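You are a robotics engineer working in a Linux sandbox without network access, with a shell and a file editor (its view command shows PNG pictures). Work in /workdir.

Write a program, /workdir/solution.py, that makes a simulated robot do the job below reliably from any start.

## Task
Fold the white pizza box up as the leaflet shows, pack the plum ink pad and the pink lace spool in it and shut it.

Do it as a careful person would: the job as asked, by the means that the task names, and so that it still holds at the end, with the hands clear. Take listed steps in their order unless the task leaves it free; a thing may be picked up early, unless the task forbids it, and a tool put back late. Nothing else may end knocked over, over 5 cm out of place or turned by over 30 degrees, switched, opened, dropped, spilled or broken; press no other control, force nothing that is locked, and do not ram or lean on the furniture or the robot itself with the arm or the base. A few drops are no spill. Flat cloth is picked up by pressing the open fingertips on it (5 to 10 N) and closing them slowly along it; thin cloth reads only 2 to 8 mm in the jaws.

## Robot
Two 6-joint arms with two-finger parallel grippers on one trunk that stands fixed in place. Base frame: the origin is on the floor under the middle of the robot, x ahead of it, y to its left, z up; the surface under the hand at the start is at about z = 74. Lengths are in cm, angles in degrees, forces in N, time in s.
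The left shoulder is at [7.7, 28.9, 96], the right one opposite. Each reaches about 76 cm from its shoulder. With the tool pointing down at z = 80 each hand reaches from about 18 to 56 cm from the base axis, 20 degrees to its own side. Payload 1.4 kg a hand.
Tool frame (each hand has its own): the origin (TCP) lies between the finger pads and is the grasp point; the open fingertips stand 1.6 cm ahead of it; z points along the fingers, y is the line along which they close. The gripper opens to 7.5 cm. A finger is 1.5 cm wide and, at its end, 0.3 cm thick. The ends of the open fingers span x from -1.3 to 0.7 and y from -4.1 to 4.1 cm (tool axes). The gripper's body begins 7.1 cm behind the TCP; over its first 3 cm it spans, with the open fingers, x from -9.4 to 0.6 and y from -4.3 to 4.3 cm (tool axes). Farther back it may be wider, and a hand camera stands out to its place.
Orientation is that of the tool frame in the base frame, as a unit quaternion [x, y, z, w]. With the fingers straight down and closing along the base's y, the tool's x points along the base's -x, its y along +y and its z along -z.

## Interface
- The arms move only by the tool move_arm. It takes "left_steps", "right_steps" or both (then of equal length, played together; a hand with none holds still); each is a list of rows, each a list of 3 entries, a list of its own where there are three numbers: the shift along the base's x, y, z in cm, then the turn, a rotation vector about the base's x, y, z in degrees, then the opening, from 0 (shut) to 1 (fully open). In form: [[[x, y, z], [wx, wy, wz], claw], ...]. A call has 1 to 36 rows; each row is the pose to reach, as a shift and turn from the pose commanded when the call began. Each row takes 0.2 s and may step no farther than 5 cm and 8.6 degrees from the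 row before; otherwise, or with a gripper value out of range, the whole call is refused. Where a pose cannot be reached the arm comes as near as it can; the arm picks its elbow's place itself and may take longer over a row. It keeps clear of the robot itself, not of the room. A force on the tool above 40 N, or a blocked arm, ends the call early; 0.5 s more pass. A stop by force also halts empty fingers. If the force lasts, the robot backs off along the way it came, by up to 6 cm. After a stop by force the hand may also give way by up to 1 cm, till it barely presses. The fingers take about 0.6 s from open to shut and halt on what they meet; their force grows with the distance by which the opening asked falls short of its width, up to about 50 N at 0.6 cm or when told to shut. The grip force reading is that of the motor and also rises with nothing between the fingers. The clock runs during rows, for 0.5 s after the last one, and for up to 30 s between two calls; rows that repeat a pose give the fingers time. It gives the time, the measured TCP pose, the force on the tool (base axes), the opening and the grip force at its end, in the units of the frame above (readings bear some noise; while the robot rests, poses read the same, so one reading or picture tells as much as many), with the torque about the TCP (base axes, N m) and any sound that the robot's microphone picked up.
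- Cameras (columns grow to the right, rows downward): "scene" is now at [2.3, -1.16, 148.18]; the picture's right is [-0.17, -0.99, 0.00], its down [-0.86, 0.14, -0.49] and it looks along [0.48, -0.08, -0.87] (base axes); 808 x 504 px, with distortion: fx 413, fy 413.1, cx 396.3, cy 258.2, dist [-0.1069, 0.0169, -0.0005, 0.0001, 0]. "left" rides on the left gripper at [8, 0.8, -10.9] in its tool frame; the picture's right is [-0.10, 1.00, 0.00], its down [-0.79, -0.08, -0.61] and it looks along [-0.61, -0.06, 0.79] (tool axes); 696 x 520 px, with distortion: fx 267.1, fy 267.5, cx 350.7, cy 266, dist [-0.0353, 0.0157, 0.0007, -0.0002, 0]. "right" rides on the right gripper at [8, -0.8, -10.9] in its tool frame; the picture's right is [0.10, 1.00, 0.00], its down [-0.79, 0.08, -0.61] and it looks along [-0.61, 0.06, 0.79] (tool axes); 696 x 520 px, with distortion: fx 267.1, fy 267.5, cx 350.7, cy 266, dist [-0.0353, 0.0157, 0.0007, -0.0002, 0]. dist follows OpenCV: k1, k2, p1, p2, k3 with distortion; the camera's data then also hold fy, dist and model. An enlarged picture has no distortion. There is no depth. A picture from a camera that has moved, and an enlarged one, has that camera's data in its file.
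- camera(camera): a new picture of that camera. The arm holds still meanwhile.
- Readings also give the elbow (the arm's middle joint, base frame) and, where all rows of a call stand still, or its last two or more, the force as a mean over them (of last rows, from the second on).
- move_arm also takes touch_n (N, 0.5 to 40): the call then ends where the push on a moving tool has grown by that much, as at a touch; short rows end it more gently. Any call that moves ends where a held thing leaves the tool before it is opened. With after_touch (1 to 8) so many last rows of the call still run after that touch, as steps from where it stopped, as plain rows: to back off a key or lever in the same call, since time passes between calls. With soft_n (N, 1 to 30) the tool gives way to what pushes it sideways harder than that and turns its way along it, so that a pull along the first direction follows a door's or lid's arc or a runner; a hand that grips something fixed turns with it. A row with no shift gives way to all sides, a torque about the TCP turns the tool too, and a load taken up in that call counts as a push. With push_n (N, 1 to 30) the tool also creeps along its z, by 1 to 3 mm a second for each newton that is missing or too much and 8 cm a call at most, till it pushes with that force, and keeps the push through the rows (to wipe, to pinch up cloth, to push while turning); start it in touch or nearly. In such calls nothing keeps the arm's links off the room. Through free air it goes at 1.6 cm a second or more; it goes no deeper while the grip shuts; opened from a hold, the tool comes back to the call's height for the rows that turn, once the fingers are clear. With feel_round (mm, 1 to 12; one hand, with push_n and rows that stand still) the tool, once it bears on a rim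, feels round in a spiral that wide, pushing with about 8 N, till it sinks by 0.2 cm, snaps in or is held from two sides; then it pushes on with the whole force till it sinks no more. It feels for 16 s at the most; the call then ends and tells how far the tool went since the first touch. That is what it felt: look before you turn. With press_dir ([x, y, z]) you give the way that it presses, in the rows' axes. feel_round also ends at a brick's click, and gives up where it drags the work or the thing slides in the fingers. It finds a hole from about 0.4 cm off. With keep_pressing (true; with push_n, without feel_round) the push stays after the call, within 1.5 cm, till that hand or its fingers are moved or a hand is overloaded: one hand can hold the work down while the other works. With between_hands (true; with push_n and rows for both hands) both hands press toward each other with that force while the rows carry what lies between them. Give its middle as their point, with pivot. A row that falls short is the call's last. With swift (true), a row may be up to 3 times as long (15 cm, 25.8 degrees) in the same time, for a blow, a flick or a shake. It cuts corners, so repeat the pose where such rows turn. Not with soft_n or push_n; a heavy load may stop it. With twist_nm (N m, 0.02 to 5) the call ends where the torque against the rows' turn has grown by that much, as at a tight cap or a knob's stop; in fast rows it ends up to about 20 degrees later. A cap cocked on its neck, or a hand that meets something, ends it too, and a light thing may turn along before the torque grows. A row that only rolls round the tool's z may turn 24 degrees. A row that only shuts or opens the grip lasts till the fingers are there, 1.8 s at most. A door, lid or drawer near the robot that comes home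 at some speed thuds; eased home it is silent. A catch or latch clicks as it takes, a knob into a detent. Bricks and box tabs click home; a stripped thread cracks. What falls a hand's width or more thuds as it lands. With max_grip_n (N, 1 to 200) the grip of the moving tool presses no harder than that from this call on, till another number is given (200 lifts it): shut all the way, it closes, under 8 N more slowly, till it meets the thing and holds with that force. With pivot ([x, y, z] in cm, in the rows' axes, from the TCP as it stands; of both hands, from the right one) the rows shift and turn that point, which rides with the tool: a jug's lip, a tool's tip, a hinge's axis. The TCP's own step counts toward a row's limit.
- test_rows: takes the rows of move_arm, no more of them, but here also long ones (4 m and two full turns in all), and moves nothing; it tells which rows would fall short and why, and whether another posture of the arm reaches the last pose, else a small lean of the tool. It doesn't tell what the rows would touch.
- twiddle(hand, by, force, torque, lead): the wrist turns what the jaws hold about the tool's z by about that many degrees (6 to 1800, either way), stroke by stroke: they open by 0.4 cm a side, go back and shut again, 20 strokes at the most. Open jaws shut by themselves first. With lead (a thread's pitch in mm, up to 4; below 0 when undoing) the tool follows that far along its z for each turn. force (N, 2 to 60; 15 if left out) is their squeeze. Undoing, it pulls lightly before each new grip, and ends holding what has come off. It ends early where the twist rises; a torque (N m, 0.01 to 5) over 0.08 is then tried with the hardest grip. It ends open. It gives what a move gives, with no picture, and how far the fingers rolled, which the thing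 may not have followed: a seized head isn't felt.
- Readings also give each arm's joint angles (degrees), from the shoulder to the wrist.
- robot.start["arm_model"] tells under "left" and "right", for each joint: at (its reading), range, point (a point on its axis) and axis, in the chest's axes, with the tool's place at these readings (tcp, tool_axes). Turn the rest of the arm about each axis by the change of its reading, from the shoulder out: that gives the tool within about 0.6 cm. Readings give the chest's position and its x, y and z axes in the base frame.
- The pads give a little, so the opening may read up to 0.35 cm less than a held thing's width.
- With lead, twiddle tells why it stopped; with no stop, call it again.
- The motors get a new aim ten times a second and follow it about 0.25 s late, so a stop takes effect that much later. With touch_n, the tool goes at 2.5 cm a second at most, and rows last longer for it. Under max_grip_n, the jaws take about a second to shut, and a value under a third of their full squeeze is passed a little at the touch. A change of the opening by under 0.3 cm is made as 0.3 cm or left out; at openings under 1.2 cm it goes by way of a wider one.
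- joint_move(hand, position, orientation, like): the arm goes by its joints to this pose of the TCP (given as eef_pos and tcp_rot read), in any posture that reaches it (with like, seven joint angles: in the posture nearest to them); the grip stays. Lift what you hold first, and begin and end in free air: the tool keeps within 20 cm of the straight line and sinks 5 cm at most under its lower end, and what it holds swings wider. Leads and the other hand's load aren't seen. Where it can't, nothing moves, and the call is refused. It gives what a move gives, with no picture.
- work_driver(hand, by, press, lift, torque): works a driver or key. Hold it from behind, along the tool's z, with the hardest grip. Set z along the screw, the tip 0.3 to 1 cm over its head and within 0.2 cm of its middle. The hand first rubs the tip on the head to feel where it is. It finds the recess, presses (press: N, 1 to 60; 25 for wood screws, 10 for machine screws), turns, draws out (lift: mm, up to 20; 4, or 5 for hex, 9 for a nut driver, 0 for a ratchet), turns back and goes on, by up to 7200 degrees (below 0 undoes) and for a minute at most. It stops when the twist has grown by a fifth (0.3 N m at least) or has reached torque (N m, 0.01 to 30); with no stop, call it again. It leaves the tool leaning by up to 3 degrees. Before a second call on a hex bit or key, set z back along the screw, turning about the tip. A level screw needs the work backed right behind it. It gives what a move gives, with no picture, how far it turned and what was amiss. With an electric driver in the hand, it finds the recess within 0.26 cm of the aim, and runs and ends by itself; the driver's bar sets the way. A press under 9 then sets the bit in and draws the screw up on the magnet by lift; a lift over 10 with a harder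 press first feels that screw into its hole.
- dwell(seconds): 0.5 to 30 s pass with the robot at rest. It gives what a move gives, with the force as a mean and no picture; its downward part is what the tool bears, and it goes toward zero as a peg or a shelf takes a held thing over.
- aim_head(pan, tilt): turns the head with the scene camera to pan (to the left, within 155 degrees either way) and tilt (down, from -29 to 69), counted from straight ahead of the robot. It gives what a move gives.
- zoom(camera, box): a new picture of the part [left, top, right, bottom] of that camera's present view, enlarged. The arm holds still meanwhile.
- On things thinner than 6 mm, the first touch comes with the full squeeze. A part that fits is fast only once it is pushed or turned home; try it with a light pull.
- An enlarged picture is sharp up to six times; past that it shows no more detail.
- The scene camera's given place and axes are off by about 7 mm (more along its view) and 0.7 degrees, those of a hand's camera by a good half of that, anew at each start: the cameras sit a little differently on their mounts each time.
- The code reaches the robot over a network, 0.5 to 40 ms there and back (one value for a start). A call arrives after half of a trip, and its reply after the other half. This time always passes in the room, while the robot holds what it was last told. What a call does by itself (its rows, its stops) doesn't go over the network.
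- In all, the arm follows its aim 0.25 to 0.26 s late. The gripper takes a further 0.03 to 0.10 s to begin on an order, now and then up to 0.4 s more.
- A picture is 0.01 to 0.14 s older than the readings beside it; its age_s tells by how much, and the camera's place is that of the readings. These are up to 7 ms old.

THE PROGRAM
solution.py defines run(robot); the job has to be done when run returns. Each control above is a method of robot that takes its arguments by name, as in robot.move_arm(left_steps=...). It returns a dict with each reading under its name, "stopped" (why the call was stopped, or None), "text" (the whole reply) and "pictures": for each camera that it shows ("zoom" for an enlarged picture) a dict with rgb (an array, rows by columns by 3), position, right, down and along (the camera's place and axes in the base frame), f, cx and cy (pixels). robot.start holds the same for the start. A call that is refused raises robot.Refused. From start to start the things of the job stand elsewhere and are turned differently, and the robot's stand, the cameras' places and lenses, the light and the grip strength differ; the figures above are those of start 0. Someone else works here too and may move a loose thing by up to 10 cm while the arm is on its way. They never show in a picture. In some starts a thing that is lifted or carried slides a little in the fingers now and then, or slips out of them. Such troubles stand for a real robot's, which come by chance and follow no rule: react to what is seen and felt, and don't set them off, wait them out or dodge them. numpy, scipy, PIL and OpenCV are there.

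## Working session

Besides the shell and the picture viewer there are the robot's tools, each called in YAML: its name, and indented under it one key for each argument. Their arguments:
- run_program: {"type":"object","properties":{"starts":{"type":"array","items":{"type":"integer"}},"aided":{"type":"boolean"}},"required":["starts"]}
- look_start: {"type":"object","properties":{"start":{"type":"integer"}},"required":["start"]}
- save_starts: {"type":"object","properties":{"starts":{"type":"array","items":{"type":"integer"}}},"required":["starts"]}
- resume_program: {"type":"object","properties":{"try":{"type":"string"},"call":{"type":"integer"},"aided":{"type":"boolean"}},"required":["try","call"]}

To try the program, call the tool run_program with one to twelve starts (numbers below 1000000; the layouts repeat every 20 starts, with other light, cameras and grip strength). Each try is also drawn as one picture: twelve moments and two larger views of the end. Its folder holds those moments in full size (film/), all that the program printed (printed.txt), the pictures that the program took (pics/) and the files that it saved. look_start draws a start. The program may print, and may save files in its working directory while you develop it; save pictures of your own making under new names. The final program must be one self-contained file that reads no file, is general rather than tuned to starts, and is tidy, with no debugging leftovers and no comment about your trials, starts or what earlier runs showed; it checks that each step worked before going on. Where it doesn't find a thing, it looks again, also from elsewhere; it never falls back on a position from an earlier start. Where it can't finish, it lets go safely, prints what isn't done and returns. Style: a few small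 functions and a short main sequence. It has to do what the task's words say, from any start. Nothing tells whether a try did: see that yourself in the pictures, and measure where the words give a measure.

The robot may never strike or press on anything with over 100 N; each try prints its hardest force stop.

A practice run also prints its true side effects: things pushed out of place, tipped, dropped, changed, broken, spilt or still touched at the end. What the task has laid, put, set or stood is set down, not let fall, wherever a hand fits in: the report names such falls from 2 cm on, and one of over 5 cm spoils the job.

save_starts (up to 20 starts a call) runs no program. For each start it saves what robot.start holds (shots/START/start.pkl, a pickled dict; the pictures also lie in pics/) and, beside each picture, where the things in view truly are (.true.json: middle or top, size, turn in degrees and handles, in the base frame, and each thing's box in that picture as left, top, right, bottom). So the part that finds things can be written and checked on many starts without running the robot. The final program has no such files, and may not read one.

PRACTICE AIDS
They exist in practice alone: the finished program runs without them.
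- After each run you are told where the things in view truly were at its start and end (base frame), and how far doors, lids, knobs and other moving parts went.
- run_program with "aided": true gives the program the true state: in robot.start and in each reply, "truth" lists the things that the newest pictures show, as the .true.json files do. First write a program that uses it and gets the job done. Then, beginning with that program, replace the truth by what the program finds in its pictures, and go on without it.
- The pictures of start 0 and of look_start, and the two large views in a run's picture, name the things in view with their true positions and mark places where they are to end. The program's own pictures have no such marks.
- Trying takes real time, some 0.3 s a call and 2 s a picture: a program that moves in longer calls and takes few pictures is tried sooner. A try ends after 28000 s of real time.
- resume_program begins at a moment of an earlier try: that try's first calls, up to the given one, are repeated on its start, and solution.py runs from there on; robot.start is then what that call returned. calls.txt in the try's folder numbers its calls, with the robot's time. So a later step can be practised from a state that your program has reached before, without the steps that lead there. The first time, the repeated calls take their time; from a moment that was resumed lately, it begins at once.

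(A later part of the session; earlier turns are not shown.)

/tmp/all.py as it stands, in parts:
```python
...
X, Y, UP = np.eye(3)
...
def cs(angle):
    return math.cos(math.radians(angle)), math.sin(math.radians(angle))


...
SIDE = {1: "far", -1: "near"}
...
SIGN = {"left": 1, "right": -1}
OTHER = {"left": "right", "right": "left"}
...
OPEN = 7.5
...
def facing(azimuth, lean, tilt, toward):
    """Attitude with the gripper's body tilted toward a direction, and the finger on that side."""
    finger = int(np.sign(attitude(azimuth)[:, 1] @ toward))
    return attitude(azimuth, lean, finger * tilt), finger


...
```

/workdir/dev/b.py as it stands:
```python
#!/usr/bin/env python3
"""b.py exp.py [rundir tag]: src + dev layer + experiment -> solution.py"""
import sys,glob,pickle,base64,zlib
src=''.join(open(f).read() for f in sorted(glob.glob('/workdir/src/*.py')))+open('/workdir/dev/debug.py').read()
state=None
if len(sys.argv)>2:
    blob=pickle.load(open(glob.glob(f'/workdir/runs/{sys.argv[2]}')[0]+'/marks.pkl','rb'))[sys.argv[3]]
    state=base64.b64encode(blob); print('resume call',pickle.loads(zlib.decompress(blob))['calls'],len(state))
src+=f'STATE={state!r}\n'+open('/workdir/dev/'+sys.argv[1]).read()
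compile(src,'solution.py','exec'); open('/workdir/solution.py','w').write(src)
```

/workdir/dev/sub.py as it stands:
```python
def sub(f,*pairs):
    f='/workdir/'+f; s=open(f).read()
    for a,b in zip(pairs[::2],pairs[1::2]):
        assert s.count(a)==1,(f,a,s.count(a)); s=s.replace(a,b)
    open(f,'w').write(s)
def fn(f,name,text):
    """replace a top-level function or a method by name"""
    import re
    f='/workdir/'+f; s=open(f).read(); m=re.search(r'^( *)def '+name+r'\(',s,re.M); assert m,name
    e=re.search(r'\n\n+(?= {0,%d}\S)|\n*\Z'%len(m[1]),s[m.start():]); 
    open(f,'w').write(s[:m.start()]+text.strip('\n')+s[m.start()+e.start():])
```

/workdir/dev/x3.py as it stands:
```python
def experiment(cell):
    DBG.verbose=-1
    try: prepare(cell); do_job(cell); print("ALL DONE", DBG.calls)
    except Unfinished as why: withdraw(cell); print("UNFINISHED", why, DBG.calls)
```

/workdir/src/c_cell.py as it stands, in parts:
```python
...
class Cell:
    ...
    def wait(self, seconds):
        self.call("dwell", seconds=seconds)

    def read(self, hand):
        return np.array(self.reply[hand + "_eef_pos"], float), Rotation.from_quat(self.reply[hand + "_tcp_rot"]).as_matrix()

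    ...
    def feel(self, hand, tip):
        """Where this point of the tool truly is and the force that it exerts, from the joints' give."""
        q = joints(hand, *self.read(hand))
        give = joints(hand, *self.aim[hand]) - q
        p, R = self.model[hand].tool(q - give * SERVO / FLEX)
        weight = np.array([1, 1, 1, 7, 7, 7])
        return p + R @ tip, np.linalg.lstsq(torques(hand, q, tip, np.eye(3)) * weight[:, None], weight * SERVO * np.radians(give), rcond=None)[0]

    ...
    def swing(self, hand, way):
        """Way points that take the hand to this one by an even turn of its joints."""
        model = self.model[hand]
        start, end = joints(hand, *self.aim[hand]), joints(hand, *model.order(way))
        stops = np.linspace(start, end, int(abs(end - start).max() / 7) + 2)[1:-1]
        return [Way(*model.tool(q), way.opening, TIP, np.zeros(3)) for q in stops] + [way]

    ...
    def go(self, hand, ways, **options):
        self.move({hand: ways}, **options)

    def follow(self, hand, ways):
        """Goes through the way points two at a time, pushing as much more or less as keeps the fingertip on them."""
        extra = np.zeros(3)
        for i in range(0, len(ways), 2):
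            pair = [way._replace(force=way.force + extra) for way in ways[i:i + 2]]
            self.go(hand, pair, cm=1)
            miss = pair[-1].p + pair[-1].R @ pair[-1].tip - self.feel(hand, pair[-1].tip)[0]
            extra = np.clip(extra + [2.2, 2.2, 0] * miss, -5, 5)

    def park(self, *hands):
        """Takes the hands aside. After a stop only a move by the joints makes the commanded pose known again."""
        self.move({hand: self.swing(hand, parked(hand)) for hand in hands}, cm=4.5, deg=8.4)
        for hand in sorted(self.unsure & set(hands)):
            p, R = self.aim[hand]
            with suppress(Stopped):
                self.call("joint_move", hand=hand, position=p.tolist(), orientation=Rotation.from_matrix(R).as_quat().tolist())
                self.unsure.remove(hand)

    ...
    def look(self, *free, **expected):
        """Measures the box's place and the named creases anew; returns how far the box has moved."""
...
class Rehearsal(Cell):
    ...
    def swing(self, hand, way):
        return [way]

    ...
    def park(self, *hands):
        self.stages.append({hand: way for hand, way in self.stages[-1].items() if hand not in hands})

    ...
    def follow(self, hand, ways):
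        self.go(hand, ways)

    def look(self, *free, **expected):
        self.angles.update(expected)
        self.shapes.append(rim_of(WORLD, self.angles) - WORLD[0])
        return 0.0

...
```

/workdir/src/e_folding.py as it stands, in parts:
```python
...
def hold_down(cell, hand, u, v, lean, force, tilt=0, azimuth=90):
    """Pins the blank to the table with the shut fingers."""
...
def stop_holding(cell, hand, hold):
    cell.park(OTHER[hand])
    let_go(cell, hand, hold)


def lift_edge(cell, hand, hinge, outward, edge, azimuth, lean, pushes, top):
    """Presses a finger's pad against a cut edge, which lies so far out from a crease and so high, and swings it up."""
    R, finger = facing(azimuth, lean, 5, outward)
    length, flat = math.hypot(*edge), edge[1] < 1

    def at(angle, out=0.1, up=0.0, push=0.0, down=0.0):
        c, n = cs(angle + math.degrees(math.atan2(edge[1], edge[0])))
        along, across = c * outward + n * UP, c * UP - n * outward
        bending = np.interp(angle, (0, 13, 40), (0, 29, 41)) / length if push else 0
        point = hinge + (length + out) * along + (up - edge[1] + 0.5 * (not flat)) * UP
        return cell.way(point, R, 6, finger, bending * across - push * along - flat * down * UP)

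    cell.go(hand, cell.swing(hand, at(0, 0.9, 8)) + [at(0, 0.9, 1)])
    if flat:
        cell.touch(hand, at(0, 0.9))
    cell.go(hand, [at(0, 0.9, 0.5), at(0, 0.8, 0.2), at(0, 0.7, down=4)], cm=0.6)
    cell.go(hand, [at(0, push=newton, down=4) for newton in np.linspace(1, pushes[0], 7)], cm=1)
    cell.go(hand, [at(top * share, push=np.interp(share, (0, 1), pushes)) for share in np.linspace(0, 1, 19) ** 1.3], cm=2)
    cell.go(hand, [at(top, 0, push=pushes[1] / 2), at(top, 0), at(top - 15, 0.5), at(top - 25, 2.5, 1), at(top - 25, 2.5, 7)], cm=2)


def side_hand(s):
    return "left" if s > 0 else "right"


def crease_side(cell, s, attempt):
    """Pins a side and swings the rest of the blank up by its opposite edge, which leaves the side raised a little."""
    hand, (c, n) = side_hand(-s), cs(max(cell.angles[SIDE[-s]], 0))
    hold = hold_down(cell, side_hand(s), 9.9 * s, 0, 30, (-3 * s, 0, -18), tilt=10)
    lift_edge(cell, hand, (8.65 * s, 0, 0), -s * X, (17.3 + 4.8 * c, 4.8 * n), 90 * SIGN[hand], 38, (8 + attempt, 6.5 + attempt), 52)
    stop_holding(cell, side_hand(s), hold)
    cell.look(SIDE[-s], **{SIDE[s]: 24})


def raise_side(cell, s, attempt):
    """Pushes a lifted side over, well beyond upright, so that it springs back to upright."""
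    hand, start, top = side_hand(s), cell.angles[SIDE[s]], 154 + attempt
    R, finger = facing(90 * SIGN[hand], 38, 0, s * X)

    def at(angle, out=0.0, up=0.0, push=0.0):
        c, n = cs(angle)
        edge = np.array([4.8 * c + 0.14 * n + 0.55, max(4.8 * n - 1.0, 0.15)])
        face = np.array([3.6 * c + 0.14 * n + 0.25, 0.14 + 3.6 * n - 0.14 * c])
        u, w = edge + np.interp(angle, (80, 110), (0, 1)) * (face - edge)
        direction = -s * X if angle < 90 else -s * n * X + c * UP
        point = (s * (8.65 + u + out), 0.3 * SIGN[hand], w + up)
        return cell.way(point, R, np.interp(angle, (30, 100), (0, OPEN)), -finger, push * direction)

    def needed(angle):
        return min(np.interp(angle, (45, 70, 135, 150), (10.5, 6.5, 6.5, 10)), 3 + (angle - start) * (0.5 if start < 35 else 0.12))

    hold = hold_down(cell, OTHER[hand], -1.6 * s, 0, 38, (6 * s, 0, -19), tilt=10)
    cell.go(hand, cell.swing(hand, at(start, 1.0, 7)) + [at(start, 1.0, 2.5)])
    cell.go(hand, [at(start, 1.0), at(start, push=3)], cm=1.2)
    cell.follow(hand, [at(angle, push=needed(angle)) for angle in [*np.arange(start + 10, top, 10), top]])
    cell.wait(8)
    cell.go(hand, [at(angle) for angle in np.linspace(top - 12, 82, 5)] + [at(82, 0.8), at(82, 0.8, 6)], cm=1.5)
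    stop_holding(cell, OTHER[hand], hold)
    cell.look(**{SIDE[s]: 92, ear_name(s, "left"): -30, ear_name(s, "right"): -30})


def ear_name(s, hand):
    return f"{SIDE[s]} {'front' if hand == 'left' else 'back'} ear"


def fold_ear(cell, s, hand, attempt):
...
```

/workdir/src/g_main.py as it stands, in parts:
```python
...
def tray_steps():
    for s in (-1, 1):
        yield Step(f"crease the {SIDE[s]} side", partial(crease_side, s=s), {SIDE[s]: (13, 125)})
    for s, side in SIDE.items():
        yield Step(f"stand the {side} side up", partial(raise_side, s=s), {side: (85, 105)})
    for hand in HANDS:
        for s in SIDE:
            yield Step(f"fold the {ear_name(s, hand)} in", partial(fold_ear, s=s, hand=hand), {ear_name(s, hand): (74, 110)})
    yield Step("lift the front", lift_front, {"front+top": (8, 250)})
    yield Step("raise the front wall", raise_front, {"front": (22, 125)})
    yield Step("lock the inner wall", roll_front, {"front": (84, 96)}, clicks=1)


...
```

resume_program:
  try: "080_start24"
  call: 81
  aided: true

```text
start 24: the program ran to its end; ended at 533 s after 186 calls; force stops 1, the hardest at 40 N; side effects: none; picture: runs/082_start24/film.png
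truly, at the start (base frame, cm): white pizza box middle [42.4, -6.3, 74.1], turned -180.0 degrees; plum ink pad middle [50.5, 22.3, 74.8], turned -97.0 degrees; white pizza box inside top [42.4, -6.5, 74.3], turned -180.0 degrees; pink lace spool middle [53.0, -41.4, 74.9], turned -101.0 degrees; white pizza box right back ear middle [31.4, -16.6, 74.1], turned to 0.0 degrees (shut 90.0, open 0.0); white pizza box back wall middle [42.4, -16.7, 74.1], turned to -0.0 degrees (shut 90.0, open 0.0); white pizza box right lid wing middle [32.4, -26.8, 74.1], turned to 0.0 degrees (shut 90.0, open 0.0); white pizza box lid middle [42.5, -26.5, 74.1], turned to 0.0 degrees (shut 90.0, open 0.0); white pizza box right side middle [31.4, -6.3, 74.1], turned to 0.0 degrees (shut 90.0, open 0.0); white pizza box lid flap middle [42.5, -35.8, 74.1], turned to 0.0 degrees (shut 90.0, open 0.0); white pizza box left back ear middle [53.5, -16.6, 74.1], turned to 0.0 degrees (shut 90.0, open 0.0); white pizza box left lid wing middle [52.5, -26.7, 74.1], turned to 0.0 degrees (shut 90.0, open 0.0); white pizza box left side middle [53.5, -6.3, 74.1], turned to 0.0 degrees (shut 90.0, open 0.0); white pizza box right front ear middle [31.3, 4.1, 74.1], turned to -0.0 degrees (shut 90.0, open 0.0); white pizza box front wall middle [42.4, 4.0, 74.1], turned to -0.0 degrees (shut 90.0, open 0.0); white pizza box wall top middle [42.4, 6.7, 74.1], turned to -0.0 degrees (shut 90.0, open 0.0)
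truly, at the end (base frame, cm): white pizza box middle [39.2, -1.9, 74.2], turned -174.0 degrees; plum ink pad middle [50.4, 35.5, 74.8], turned -91.0 degrees; white pizza box inside top [39.2, -2.1, 74.3], turned -174.0 degrees; pink lace spool middle [53.0, -41.4, 74.9], turned -101.0 degrees; white pizza box lid flap middle [42.5, -31.2, 74.4], turned to 0.0 degrees (shut 90.0, open 0.0); white pizza box right lid wing middle [31.5, -23.3, 74.4], turned to 1.3 degrees (shut 90.0, open 0.0); white pizza box lid middle [41.4, -21.9, 74.3], turned to -1.3 degrees (shut 90.0, open 0.0); white pizza box right back ear middle [30.4, -12.9, 76.6], turned to -29.6 degrees (shut 90.0, open 0.0); white pizza box inner wall middle [37.4, 13.7, 74.2], turned to -0.1 degrees (shut 90.0, open 0.0); white pizza box left lid wing middle [51.4, -21.1, 74.4], turned to 1.4 degrees (shut 90.0, open 0.0); white pizza box back wall middle [40.3, -12.2, 74.2], turned to 1.7 degrees (shut 90.0, open 0.0); white pizza box wall top middle [37.7, 11.1, 74.2], turned to -0.1 degrees (shut 90.0, open 0.0); white pizza box right front ear middle [28.0, 7.0, 76.6], turned to -29.6 degrees (shut 90.0, open 0.0); white pizza box left back ear middle [49.6, -11.0, 76.5], turned to -11.1 degrees (shut 90.0, open 0.0); white pizza box front wall middle [38.0, 8.3, 74.2], turned to 0.1 degrees (shut 90.0, open 0.0); pink t-shirt middle [66.5, 45.7, 76.2], its own corners (two of the hem, then the upper outer ends) [[68.8, 40.6, 74.3], [65.9, 46.1, 74.2], [72.7, 48.9, 74.1], [55.0, 41.3, 74.1]], the middle of its top edge [63.0, 50.2, 74.2], 22% lying open
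truly, parts that move: white pizza box right back ear turns from 90 (shut) to 0 (open) degrees: 0 at the start, -56 to 0.7 on the way, -29.6 at the end; white pizza box back wall turns from 90 (shut) to 0 (open) degrees: -0 at the start, -0 to 21.5 on the way, 1.7 at the end; white pizza box right lid wing turns from 90 (shut) to 0 (open) degrees: 0 at the start, 0 to 5.9 on the way, 1.3 at the end; white pizza box lid turns from 90 (shut) to 0 (open) degrees: 0 at the start, -1.6 to 0 on the way, -1.3 at the end; white pizza box right side turns from 90 (shut) to 0 (open) degrees: 0 at the start, 0 to 153.8 on the way, 90.9 at the end; white pizza box lid flap turns from 90 (shut) to 0 (open) degrees: 0 at the start, 0 to 0 on the way, 0 at the end; white pizza box left back ear turns from 90 (shut) to 0 (open) degrees: 0 at the start, -26.4 to 0.7 on the way, -11.1 at the end; white pizza box left lid wing turns from 90 (shut) to 0 (open) degrees: 0 at the start, 0 to 6.2 on the way, 1.4 at the end
#109 lift_edge<crease_side STOP stopped in row 19 (right hand): the force on the tool passed its limit at 40 N (the readings are from after th []
Stopped: stopped in row 19 (right hand): the force on the tool passed
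== crease the near side #81-158 at [39. -2. 8.] near=13
== crease the far side #158-197 at [39. -2. 8.] far=15
== stand the far side up #197-220 at [40. -2. 8.] far=86
== stand the near side up #220-267 at [40. -2. 7.] near=90
ENDED: 
calls 267 real 474s
```

```bash
cd /workdir && grep -v "park\|touch<\|let_go\|MARK" runs/082_start24/trace.txt | cut -c1-140 | head -90
```

```text
#82 drag<make_room L[-2.08 5.71 10.64]|6 w0.8 R[-2.02 -15. 10.67]|2 w0.0 [42.4 -6.3 0. 0. ]
#83 look [42.7 -6.7 0.8] [0.3 -0.4 0.8] fit 1.00
#84 drag<make_room L[-2.07 5.56 2.75]|2 w0.0 R[-2.03 -14.97 2.6 ]|4 w0.0 [42.4 -6.3 0. 0. ]
touch left -0.08
touch right -0.09
#90 drag<make_room L[-6.52 9.63 1.89]|7 w0.0 R[-3.37 -10.67 1.82]|9 w0.0 [39.5 -2.6 6. 0. ]
#91 drag<make_room L[-6.32 9.51 10.42]|3 w0.0 R[-3.25 -10.8 10.31]|3 w0.0 [39.5 -2.6 6. 0. ]
#93 look [39.7 -3. 7.1] [0.2 -0.4 1.1] fit 1.00
#94 hold_down<crease_side R[-10.16 -0.3 10.61]|2 w0.0 [39.5 -2.6 6. 0. ]
#95 look [39.7 -3. 7.1] [0.2 -0.4 1.1] fit 1.00
#96 hold_down<crease_side R[-10.22 -0.21 2.64]|3 w0.0 [39.5 -2.6 6. 0. ]
touch right -0.00
#99 hold_down<crease_side R[-10.18 -0.61 1.68]|25 w0.0 [39.5 -2.5 6. 0. ]
#100 lift_edge<crease_side L[11.46 0.48 3.07]|2 w6.0 [39.5 -2.5 6. 0. ] F[-0.1 -1.2 -2.7]
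touch left 0.02
#107 lift_edge<crease_side L[11.29 0.49 1.81]|5 w6.0 [39.5 -2.5 6. 0. ] F[-0.6 -0. -4.6]
#108 lift_edge<crease_side L[10.15 0.4 1.78]|13 w6.0 [39.5 -2.5 6. 0. ] F[-8.7 0.4 -4.7]
#109 lift_edge<crease_side [39.8 -2.1 7. 0. ] near=6
#109 lift_edge<crease_side STOP stopped in row 19 (right hand): the force on the tool passed its limit at 40 N (the readings are from after 
Stopped: stopped in row 19 (right hand): the force on the tool passed
#110 withdraw R[-11.31 -4.21 13.41]|4 w2.0 [38.9 -2. 8. 0. ] near=10
#113 withdraw [38.9 -2. 8. 0. ]
#116 look [39.1 -2.5 8.6] [0.2 -0.5 0.6] fit 1.00 near=9
#117 hold_down<crease_side R[-10.08 -0.31 10.66]|3 w0.0 [38.9 -2. 8. 0. ]
#118 look [39.1 -2.5 8.6] [0.2 -0.5 0.6] fit 1.00
#119 hold_down<crease_side R[-10.17 -0.28 2.64]|2 w0.0 [38.9 -2. 8. 0. ]
touch right -0.03
#122 hold_down<crease_side R[-10.19 -0.61 1.67]|24 w0.0 [38.8 -2. 8. 4. ]
#123 lift_edge<crease_side L[11.48 0.48 3. ]|1 w6.0 [38.8 -2. 8. 4. ] F[ 0.1 -1.4 -2.3]
touch left -0.02
#129 lift_edge<crease_side L[11.3 0.54 1.81]|7 w6.0 [38.9 -2. 8. 1. ] F[-0.6 -0.4 -4.9]
#130 lift_edge<crease_side L[9.99 0.53 1.79]|12 w6.0 [38.9 -2. 8. 1. ] F[-9.4 -0.5 -5.8]
#131 lift_edge<crease_side [35.4 -2.3 10. 53. ] far=8 near=42 back=13 nw=5 F[-5.3 1.2 -0.5]
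#132 lift_edge<crease_side [39. -2. 8. 3.] far=0 near=4 back=1 nw=2 F[-0.4 -0.4 -0.4]
#137 look [39.3 -2.5 8.6] [0.3 -0.5 0.6] fit 1.00 far=1 near=10
#138 hold_down<crease_side R[-10.18 -0.31 10.72]|2 w0.0 [39. -2. 8. 0.]
#139 look [39.3 -2.5 8.3] [0.3 -0.5 0.3] fit 1.00
#140 hold_down<crease_side R[-10.21 -0.33 2.77]|2 w0.0 [39. -2. 8. 0.]
touch right 0.02
#143 hold_down<crease_side R[-10.21 -0.67 1.67]|26 w0.0 [39. -2. 8. 4.]
#144 lift_edge<crease_side L[11.51 0.5 3.01]|2 w6.0 [39. -2. 8. 4.] F[ 0.1 -1.2 -2.4]
touch left -0.01
#150 lift_edge<crease_side L[11.26 0.45 1.79]|8 w6.0 [39.1 -2. 8. 1. ] F[-0.5 0.4 -3.9]
#151 lift_edge<crease_side L[9.95 0.45 1.77]|13 w6.1 [39.1 -2. 8. 1. ] F[-10.7 0.3 -5. ]
#152 lift_edge<crease_side [35.4 -2.4 9. 54. ] far=8 near=51 back=18 nw=6 F[-4.4 1.9 2. ]
#153 lift_edge<crease_side [39.2 -2. 7. 3. ] far=1 near=3 back=1 lid=-2 nw=2 F[-0.6 0.2 0.5]
#158 look [39.4 -2.4 8.3] [0.2 -0.4 1.3] fit 1.00 far=2 near=13
== crease the near side #81-158 at [39. -2. 8.] near=13
#159 hold_down<crease_side L[10.39 0.31 10.62]|10 w0.0 [39.2 -2. 7. 0. ]
#160 look [39.4 -2.5 8.3] [0.2 -0.5 1.3] fit 1.00
#161 hold_down<crease_side L[10.33 0.34 2.78]|3 w0.0 [39.2 -2. 7. 0. ]
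touch left -0.13
#167 hold_down<crease_side L[10. 0.53 1.37]|19 w0.0 [39.2 -2. 7. 0. ]
#168 lift_edge<crease_side R[-11.37 -0.51 3.49]|3 w5.9 [39.2 -2. 7. 0. ] F[ 0.6 3.2 -6.1]
#169 lift_edge<crease_side R[-11.22 -0.54 2.32]|4 w5.9 [39.2 -2. 7. 0. ] F[-0.2 0.1 0.3]
#170 lift_edge<crease_side R[-10.05 -0.45 2.49]|11 w6.0 [39.2 -2. 7. 0. ] F[ 8.5 1.6 -2.4]
#171 lift_edge<crease_side [42. -1.6 7. 47. ] far=47 near=49 front=2 back=17 fw=5 F[ 2.2 -1.6 0.8]
#172 lift_edge<crease_side [39.1 -2. 7. 2. ] far=2 near=24 front=0 back=1 fw=2 F[-0.6 -2. 3.4]
#177 look [39.4 -2.5 8. ] [0.3 -0.5 1. ] fit 1.00 near=24 far=11
#178 hold_down<crease_side L[10.33 0.25 10.68]|4 w0.0 [39.1 -2. 7. 0. ]
#179 look [39.4 -2.5 8. ] [0.3 -0.5 1. ] fit 1.00
#180 hold_down<crease_side L[10.34 0.32 2.75]|1 w0.0 [39.1 -2. 7. 0. ]
touch left -0.04
#187 hold_down<crease_side L[9.96 0.41 1.34]|21 w0.0 [39.2 -2. 7. 6. ]
#188 lift_edge<crease_side R[-10.99 -0.49 3.54]|2 w5.9 [39.2 -2. 7. 6. ] F[ 0.7 3.4 -6.1]
#189 lift_edge<crease_side R[-10.94 -0.6 2.36]|3 w5.9 [39.1 -2. 7. 3. ] far=2 F[ 0.4 1.4 -1.9]
#190 lift_edge<crease_side R[-8.97 -0.41 2.73]|8 w6.0 [39.1 -2. 7. 0. ] far=-0 near=40 F[ 8.3 2.5 -4.2]
#191 lift_edge<crease_side [42.6 -1.5 7. 53. ] far=53 front=2 back=22 fw=6 F[ 2.9 -0.7 -0.3]
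#192 lift_edge<crease_side [39.1 -2. 7. 8. ] far=8 near=28 back=3 fw=2 F[-0.5 -2. 3.6]
#197 look [39.4 -2.4 7.8] [0.3 -0.4 0.8] fit 1.00 near=26 far=15
== crease the far side #158-197 at [39. -2. 8.] far=15
#198 hold_down<raise_side R[-1.88 -0.55 10.56]|2 w0.0 [39.1 -2. 7. 0. ]
#199 look [39.4 -2.4 7.8] [0.3 -0.4 0.8] fit 1.00
#200 hold_down<raise_side R[-1.81 -0.47 2.63]|3 w0.0 [39.1 -2. 7. 0. ]
touch right -0.02
#204 hold_down<raise_side R[-1.64 -0.83 1.57]|23 w0.0 [39.2 -1.8 7. 0. ]
#205 raise_side L[15. 0.8 4.48]|2 w0.0 [39.2 -1.8 7. 0. ]
#206 raise_side L[13.74 0.9 1.51]|9 w0.0 [39.2 -1.8 7. 0. ]
#207 follow<raise_side L[12.66 0.88 3.09]|14 w0.5 [39.2 -1.8 7. 0. ] far=40 F[-10. -0.1 0. ]
#208 follow<raise_side L[12.56 0.93 4.25]|11 w2.6 [39.2 -1.8 7. 0. ] far=61 F[-7.4 -0.6 -0.2]
#209 follow<raise_side L[11.97 0.9 4.88]|10 w4.8 [39.2 -1.8 7. 0. ] far=86 F[-4. -0. 1.1]
#210 follow<raise_side L[11.85 0.91 4.9 ]|8 w7.0 [39.2 -1.8 7. 0. ] far=100 fbe=-2 F[-3.1 0.5 2.6]
#211 follow<raise_side L[11.6 0.81 4.78]|5 w7.5 [39.2 -1.8 7. 0. ] far=107 F[-3.3 -0.1 0.1]
#212 follow<raise_side L[10.21 0.89 3.93]|9 w7.5 [39.2 -1.8 7. 0. ] far=136 ffe=-2 fbe=-3 front=0 F[-2.7 0.5 -0.7]
#213 follow<raise_side L[9.77 0.94 3.42]|15 w7.5 [39.2 -1.8 7. 0. ] far=142 ffe=-14 fbe=-14 F[ -2. -2.8 -12. ]
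#215 raise_side L[13.71 0.71 10.89]|3 w5.7 [39.2 -1.8 7. 0. ] far=86 ffe=-11 fbe=-11
#220 look [39.6 -2.3 7.8] [0.4 -0.5 0.8] fit 1.00 far=86 ffe=-11 fbe=-11/-11
== stand the far side up #197-220 at [40. -2. 8.] far=86
#221 hold_down<raise_side L[2.02 0.62 10.5 ]|1 w0.0 [39.2 -1.8 7. 0. ]
#222 look [39.6 -2.3 7.8] [0.4 -0.5 0.8] fit 1.00
```

```bash
cd /workdir && grep -v "park\|touch<\|let_go\|MARK" runs/082_start24/trace.txt | cut -c1-140 | sed -n '91,140p'
```

```text
#223 hold_down<raise_side L[2.03 0.56 2.54]|2 w0.0 [39.2 -1.8 7. 0. ]
touch left 0.14
#228 hold_down<raise_side L[1.36 0.91 1.23]|22 w0.0 [39.2 -1.9 7. 0. ]
#229 raise_side R[-14.49 -0.91 5.29]|3 w0.0 [39.2 -1.9 7. 0. ]
#230 raise_side R[-13.35 -0.68 2.85]|8 w0.0 [39.2 -1.9 7. 0. ] near=26
#231 follow<raise_side R[-13.01 -0.67 4.32]|14 w1.6 [39.3 -1.9 7. 0. ] near=46 F[11.3 3.5 -6.6]
#232 follow<raise_side R[-13.17 -0.67 5.14]|11 w3.8 [39.3 -1.9 7. 0. ] near=61 F[ 8.8 2.2 -4.3]
#233 follow<raise_side R[-10.7 -0.59 5.78]|7 w6.0 [39.3 -1.9 7. 0. ] near=108 F[ 5.2 1.9 -1.6]
#234 follow<raise_side R[-9.78 -0.59 5.66]|3 w7.5 [39.3 -1.9 7. 0. ] near=55 F[ 0.5 2.1 -4.3]
#235 follow<raise_side R[-11.07 -1.48 4.25]|3 w7.5 [39.3 -1.9 7. 0. ] F[-0.4 0.5 -1. ]
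#236 follow<raise_side R[-10.41 -1.38 3.28]|3 w7.5 [39.3 -1.9 7. 0. ] F[ 0.3 0.6 -1.4]
#237 follow<raise_side R[-9.65 -1. 3.09]|4 w7.5 [39.3 -1.9 7. 0. ] F[ 0.3 1.6 -2.9]
#239 raise_side R[-13.61 -0.68 11.3 ]|3 w5.6 [39.3 -1.9 7. 0. ]
#244 look [39.5 -2.4 7.5] [0.3 -0.5 0.5] fit 1.00 near=54 nfe=1/0 nbe=-0/-1
#245 hold_down<raise_side L[1.99 0.63 10.49]|2 w0.0 [39.2 -1.9 7. 0. ]
#246 look [39.5 -2.4 7.3] [0.3 -0.5 0.3] fit 1.00
#247 hold_down<raise_side L[2.1 0.5 2.55]|2 w0.0 [39.2 -1.9 7. 0. ]
touch left -0.02
#252 hold_down<raise_side L[1.41 0.9 1.23]|23 w0.0 [39.2 -1.9 7. 0. ]
#253 raise_side R[-14.47 -0.86 7.06]|3 w2.5 [39.2 -1.9 7. 0. ]
#254 raise_side R[-13.19 -0.67 4.64]|11 w2.5 [39.2 -1.9 7. 0. ]
#255 follow<raise_side R[-11.57 -0.61 5.5 ]|6 w4.6 [39.2 -1.9 7. 0. ] near=91 F[ 3. 1.1 -1.4]
#256 follow<raise_side R[-11.71 -0.67 5.55]|6 w6.8 [39.2 -1.9 7. 0. ] near=102 F[ 2.6 1.5 -3.3]
#257 follow<raise_side R[-11.25 -0.71 5.11]|6 w7.5 [39.2 -1.9 7. 0. ] near=115 F[ 1.3 -0.4 -2.7]
#258 follow<raise_side R[-10.54 -0.82 4.38]|7 w7.5 [39.2 -1.9 7. 0. ] near=132 nbe=-2 F[ 0.2 -0.1 -5.4]
#259 follow<raise_side R[-9.99 -0.89 3.66]|27 w7.4 [39.2 -1.9 7. 0. ] near=144 nfe=-18 nbe=-18 F[ 0.6 5.2 -21. ]
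#260 follow<raise_side R[-9.85 -0.84 3.49]|20 w7.5 [39.2 -1.9 7. 0. ] near=149 nfe=-34 nbe=-33 F[ 1. 3. -17.1]
#262 raise_side R[-13.58 -0.74 11.23]|2 w5.5 [39.2 -1.9 7. 0. ] near=91 nfe=-30 nbe=-30
#267 look [39.5 -2.4 7.1] [0.3 -0.5 1.1] fit 1.00 near=90 nfe=-28/-30 nbe=-30/-30
== stand the near side up #220-267 at [40. -2. 7.] near=90
ENDED: 
calls 267 real 474s
```

```bash
cd /workdir
cat > /tmp/e.py <<'E'
exec(open('/workdir/dev/sub.py').read())
s=open('src/c_cell.py').read()
a=s.index('    def follow(self'); b=s.index('    def park(self')
s=s[:a]+'''    def follow(self, hand, ways):
        """Goes through the way points one by one, pushing along u and down as much more as keeps the fingertip on them."""
        along, extra, rise = self.box[1][:, 0], 0.0, 0.0
        for way in ways:
            self.go(hand, [way._replace(p=way.p + rise * UP, force=way.force + extra * along)], cm=0.6)
            miss = way.p + way.R @ way.tip - self.feel(hand, way.tip)[0]
            extra, rise = np.clip(extra + 1.8 * miss @ along, -4, 5), np.clip(rise + 0.6 * miss[2], -0.35, 0.35)

'''+s[b:]
open('src/c_cell.py','w').write(s)
fn('src/e_folding.py','raise_side','''def raise_side(cell, s, attempt):
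    """Pushes a creased side over, well beyond upright, so that it springs back to upright."""
    hand, start, top = side_hand(s), cell.angles[SIDE[s]], 153 + attempt
    R, finger = facing(90 * SIGN[hand], 38, 0, s * X)

    def at(angle, out=0.0, up=0.0, push=0.0):
        c, n = cs(angle)
        below = min(4.8 * cs(min(start, 90))[1] - 0.15, 1.6)
        edge = np.array([4.8 * c + 0.14 * n + 0.25 + 0.3 * below, 4.8 * n - below])
        face = np.array([3.5 * c + 0.14 * n + 0.25, 0.14 + 3.5 * n - 0.14 * c])
        u, w = edge + np.interp(angle, (90, 125), (0, 1)) * (face - edge)
        direction = -s * X if angle < 90 else -s * n * X + c * UP
        point = (s * (8.65 + u + out), 0.3 * SIGN[hand], w + up)
        return cell.way(point, R, np.interp(angle, (30, 100), (0, OPEN)), -finger, push * direction)

    hold = hold_down(cell, OTHER[hand], -1.6 * s, 0, 38, (6 * s, 0, -19), tilt=10)
    cell.go(hand, cell.swing(hand, at(start, 1.0, 7)) + [at(start, 1.0, 2.5)])
    if start < 22:    # a first stroke, to get the fingertip well below the edge for the second
        cell.go(hand, [at(start, 1.0), at(start, push=3), *(at(angle, push=9.5) for angle in np.linspace(start + 4, 58, 8))], cm=1)
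        cell.wait(2)
        cell.go(hand, [at(50, push=3), at(35), at(25, 1.0)], cm=1)
        start = 26
    knee = max(start + 5, 70)
    cell.go(hand, [at(start, 1.0), *(at(angle, push=min(2.5 + (angle - start) / 8, 6)) for angle in np.linspace(start, knee, 7))], cm=1)
    cell.follow(hand, [at(angle, push=min(np.interp(angle, (135, 150), (5.5, 10)), 2.5 + (angle - start) / 8))
                       for angle in [*np.arange(knee + 10, top - 3, 11), top, top]])
    cell.wait(8)
    cell.go(hand, [at(angle) for angle in np.linspace(top - 12, 82, 5)] + [at(82, 0.8), at(82, 0.8, 6)], cm=1.5)
    stop_holding(cell, OTHER[hand], hold)
    cell.look(**{SIDE[s]: 92, ear_name(s, "left"): -30, ear_name(s, "right"): -30})
''')
sub('src/e_folding.py','''hold_down(cell, side_hand(s), 9.9 * s, 0, 30, (-3 * s, 0, -18), tilt=10)''','''hold_down(cell, side_hand(s), 9.7 * s, -4, 22, (-3 * s, 0, -14), tilt=10)''',
'(8.65 * s, 0, 0), -s * X','(8.65 * s, -4, 0), -s * X','(8 + attempt, 6.5 + attempt), 52)','(7.5 + attempt, 6 + attempt), 48)',
'''    cell.go(hand, [at(top, 0, push=pushes[1] / 2)''','''    cell.wait(3)
    cell.go(hand, [at(top, 0, push=pushes[1] / 2)''',
'cell.look(SIDE[-s], **{SIDE[s]: 24})','cell.look(SIDE[-s], **{SIDE[s]: 16})')
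sub('src/g_main.py','{SIDE[s]: (13, 125)}','{SIDE[s]: (9, 125)}','{side: (85, 105)}','{side: (87, 105)}')
E
python3 /tmp/e.py; python3 dev/b.py x3.py
```

```text
(no output)
```

run_program:
  starts: [23,24]
  aided: true

```text
start 23: the program ran to its end; ended at 714 s after 342 calls; force stops 0; side effects: none; picture: runs/083_start23/film.png
truly, at the start (base frame, cm): white pizza box middle [33.2, -2.0, 74.1], turned -173.0 degrees; plum ink pad middle [32.8, 25.6, 74.8], turned -114.0 degrees; white pizza box inside top [33.2, -2.2, 74.3], turned -173.0 degrees; pink lace spool middle [30.4, -40.6, 74.9], turned -97.0 degrees; white pizza box right back ear middle [23.5, -13.6, 74.1], turned to 0.0 degrees (shut 90.0, open 0.0); white pizza box back wall middle [34.5, -12.2, 74.1], turned to -0.0 degrees (shut 90.0, open 0.0); white pizza box right lid wing middle [25.8, -23.5, 74.1], turned to 0.0 degrees (shut 90.0, open 0.0); white pizza box lid middle [35.7, -22.0, 74.1], turned to 0.0 degrees (shut 90.0, open 0.0); white pizza box right front ear middle [20.9, 7.0, 74.1], turned to -0.0 degrees (shut 90.0, open 0.0); white pizza box front wall middle [31.9, 8.3, 74.1], turned to -0.0 degrees (shut 90.0, open 0.0); white pizza box wall top middle [31.6, 11.0, 74.1], turned to -0.0 degrees (shut 90.0, open 0.0); white pizza box inner wall middle [31.2, 13.6, 74.1], turned to 0.0 degrees (shut 90.0, open 0.0); white pizza box right side middle [22.2, -3.4, 74.1], turned to 0.0 degrees (shut 90.0, open 0.0); white pizza box lid flap middle [36.8, -31.2, 74.1], turned to 0.0 degrees (shut 90.0, open 0.0); white pizza box left lid wing middle [45.7, -21.0, 74.1], turned to 0.0 degrees (shut 90.0, open 0.0); white pizza box left back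 ear middle [45.4, -10.8, 74.1], turned to 0.0 degrees (shut 90.0, open 0.0)
truly, at the end (base frame, cm): white pizza box middle [37.9, 3.7, 74.1], turned -171.0 degrees; plum ink pad middle [29.9, 35.8, 74.8], turned -90.0 degrees; white pizza box inside top [37.9, 3.6, 74.3], turned -171.0 degrees; pink lace spool middle [30.4, -40.6, 74.9], turned -97.0 degrees; pink t-shirt middle [51.5, 45.7, 76.2], its own corners (two of the hem, then the upper outer ends) [[53.8, 40.6, 74.3], [50.9, 46.1, 74.2], [57.7, 48.9, 74.1], [40.0, 41.3, 74.1]], the middle of its top edge [48.0, 50.2, 74.2], 22% lying open; white pizza box lid flap middle [42.3, -25.4, 74.6], turned to 0.1 degrees (shut 90.0, open 0.0); white pizza box right lid wing middle [31.0, -18.0, 74.5], turned to 1.3 degrees (shut 90.0, open 0.0); white pizza box inner wall middle [35.5, 19.3, 74.2], turned to -0.0 degrees (shut 90.0, open 0.0); white pizza box wall top middle [35.9, 16.7, 74.2], turned to -0.1 degrees (shut 90.0, open 0.0); white pizza box lid middle [40.9, -16.2, 74.4], turned to -1.0 degrees (shut 90.0, open 0.0); white pizza box right front ear middle [27.0, 12.6, 76.5], turned to -13.4 degrees (shut 90.0, open 0.0); white pizza box front wall middle [36.3, 14.0, 74.2], turned to 0.1 degrees (shut 90.0, open 0.0); white pizza box left front ear middle [46.1, 15.3, 76.6], turned to -24.6 degrees (shut 90.0, open 0.0); white pizza box right back ear middle [30.1, -7.7, 76.5], turned to -13.4 degrees (shut 90.0, open 0.0); white pizza box left lid wing middle [50.8, -15.0, 74.5], turned to 1.3 degrees (shut 90.0, open 0.0); white pizza box back wall middle [39.4, -6.5, 74.2], turned to 1.9 degrees (shut 90.0, open 0.0)
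truly, parts that move: white pizza box right back ear turns from 90 (shut) to 0 (open) degrees: 0 at the start, -27.9 to 0.7 on the way, -13.4 at the end; white pizza box back wall turns from 90 (shut) to 0 (open) degrees: -0 at the start, -0 to 18.4 on the way, 1.9 at the end; white pizza box right lid wing turns from 90 (shut) to 0 (open) degrees: 0 at the start, 0 to 6 on the way, 1.3 at the end; white pizza box lid turns from 90 (shut) to 0 (open) degrees: 0 at the start, -1.9 to 7 on the way, -1 at the end; white pizza box right front ear turns from 90 (shut) to 0 (open) degrees: -0 at the start, -27.9 to -0 on the way, -13.4 at the end; white pizza box front wall turns from 90 (shut) to 0 (open) degrees: -0 at the start, -0 to 1.1 on the way, 0.1 at the end; white pizza box wall top turns from 90 (shut) to 0 (open) degrees: -0 at the start, -0.1 to -0 on the way, -0.1 at the end; white pizza box inner wall turns from 90 (shut) to 0 (open) degrees: 0 at the start, 0 to 0 on the way, -0 at the end
UNFINISHED stand the near side up 342

start 24: the program ran to its end; ended at 1572 s after 672 calls; force stops 1, the hardest at 45 N; side effects: none; picture: runs/083_start24/film.png
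truly, at the start (base frame, cm): white pizza box middle [42.4, -6.3, 74.1], turned -180.0 degrees; plum ink pad middle [50.5, 22.3, 74.8], turned -97.0 degrees; white pizza box inside top [42.4, -6.5, 74.3], turned -180.0 degrees; pink lace spool middle [53.0, -41.4, 74.9], turned -101.0 degrees; white pizza box right back ear middle [31.4, -16.6, 74.1], turned to 0.0 degrees (shut 90.0, open 0.0); white pizza box back wall middle [42.4, -16.7, 74.1], turned to -0.0 degrees (shut 90.0, open 0.0); white pizza box right lid wing middle [32.4, -26.8, 74.1], turned to 0.0 degrees (shut 90.0, open 0.0); white pizza box lid middle [42.5, -26.5, 74.1], turned to 0.0 degrees (shut 90.0, open 0.0); white pizza box right side middle [31.4, -6.3, 74.1], turned to 0.0 degrees (shut 90.0, open 0.0); white pizza box lid flap middle [42.5, -35.8, 74.1], turned to 0.0 degrees (shut 90.0, open 0.0); white pizza box left back ear middle [53.5, -16.6, 74.1], turned to 0.0 degrees (shut 90.0, open 0.0); white pizza box left lid wing middle [52.5, -26.7, 74.1], turned to 0.0 degrees (shut 90.0, open 0.0); white pizza box left side middle [53.5, -6.3, 74.1], turned to 0.0 degrees (shut 90.0, open 0.0); white pizza box right front ear middle [31.3, 4.1, 74.1], turned to -0.0 degrees (shut 90.0, open 0.0); white pizza box front wall middle [42.4, 4.0, 74.1], turned to -0.0 degrees (shut 90.0, open 0.0); white pizza box wall top middle [42.4, 6.7, 74.1], turned to -0.0 degrees (shut 90.0, open 0.0)
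truly, at the end (base frame, cm): white pizza box middle [45.9, 1.1, 74.1], turned -179.0 degrees; plum ink pad middle [48.1, 1.6, 75.1], turned -92.0 degrees; white pizza box lid flap middle [45.7, 9.6, 79.5], turned to 36.9 degrees (shut 90.0, open 0.0); white pizza box wall top middle [45.7, 9.5, 79.2], turned to 47.8 degrees (shut 90.0, open 0.0); white pizza box right front ear middle [39.9, 8.6, 76.6], turned to 89.0 degrees (shut 90.0, open 0.0); white pizza box front wall middle [45.7, 9.4, 76.5], turned to 82.0 degrees (shut 90.0, open 0.0); white pizza box right back ear middle [40.1, -6.6, 76.6], turned to 89.6 degrees (shut 90.0, open 0.0); pink t-shirt middle [66.5, 45.7, 76.2], its own corners (two of the hem, then the upper outer ends) [[68.8, 40.6, 74.3], [65.9, 46.1, 74.2], [72.7, 48.9, 74.1], [55.0, 41.3, 74.1]], the middle of its top edge [63.0, 50.2, 74.2], 22% lying open; white pizza box inner wall middle [45.8, 7.3, 78.1], turned to 82.9 degrees (shut 90.0, open 0.0); white pizza box back wall middle [46.1, -6.8, 76.6], turned to 90.1 degrees (shut 90.0, open 0.0)
truly, parts that move: white pizza box right back ear turns from 90 (shut) to 0 (open) degrees: 0 at the start, -35.2 to 151.8 on the way, 89.6 at the end; white pizza box back wall turns from 90 (shut) to 0 (open) degrees: -0 at the start, -1.7 to 90.7 on the way, 90.1 at the end; white pizza box right lid wing turns from 90 (shut) to 0 (open) degrees: 0 at the start, 0 to 151.3 on the way, 87.4 at the end; white pizza box lid turns from 90 (shut) to 0 (open) degrees: 0 at the start, -0.4 to 86.1 on the way, 83.7 at the end; white pizza box right side turns from 90 (shut) to 0 (open) degrees: 0 at the start, -0.1 to 148.3 on the way, 89 at the end; white pizza box lid flap turns from 90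 (shut) to 0 (open) degrees: 0 at the start, -3 to 102.9 on the way, 36.9 at the end; white pizza box left back ear turns from 90 (shut) to 0 (open) degrees: 0 at the start, -38.1 to 152.2 on the way, 89.6 at the end; white pizza box left lid wing turns from 90 (shut) to 0 (open) degrees: 0 at the start, 0 to 150.2 on the way, 87.4 at the end
UNFINISHED shut the lid 672
```

```bash
cd /workdir; grep -h "==\|Stopped" runs/083_start2[34]/trace.txt | cut -c1-140
```

```text
== find the flat box #0-7
== measure the left arm #7-37
== measure the right arm #37-67
== move the plum ink pad out of the way #67-80
== move the pink lace spool out of the way #80-81
== crease the near side #81-140 at [36. -1. 9.] near=13
== crease the far side #140-174 at [35. -1. 12.] far=14
== stand the far side up #174-224 at [35. -0. 12.] far=91
== stand the near side up #224-340 at [37. 3. 9.] near=86
== find the flat box #0-7
== measure the left arm #7-37
== measure the right arm #37-67
== move the plum ink pad out of the way #67-80
== move the pink lace spool out of the way #80-81
== crease the near side #81-130 at [38. -0. 10.] near=9
== crease the far side #130-170 at [38. 0. 20.] far=13
== stand the far side up #170-221 at [38. 1. 20.] far=88
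== stand the near side up #221-274 at [38. 1. 20.] near=88
== fold the far front ear in #274-308 at [39. 1. 12.] ffe=90/90
== fold the near front ear in #308-340 at [39. 2. 8.] nfe=90/89
== fold the far back ear in #340-358 at [39. 2. 8.] fbe=90
== fold the near back ear in #358-375 at [39. 2. 8.] nbe=90/89
== lift the front #375-397 at [39. 1. 7.] front=0/1 top=54/4
== raise the front wall #397-437 at [40. 2. 7.] front=39/36
Stopped: stopped in row 9 (left hand): the force on the tool passed i
Stopped: out of reach
== lock the inner wall #437-494 at [42. -2. 13.] front=90/90
== raise the back wall #494-512 at [42. 1. -9.] back=42/42
== fold the near wing in #512-523 at [50. 9. -10.] nw=89/89
== fold the far wing in #523-534 at [44. 9. -17.] fw=89
== fold the flap in #534-544 at [45. 8. 4.] flap=62
== pack the plum ink pad #544-563
== pack the pink lace spool #563-579
== shut the lid #579-670 at [46. 3. 3.] back=70/90 lid=101
```

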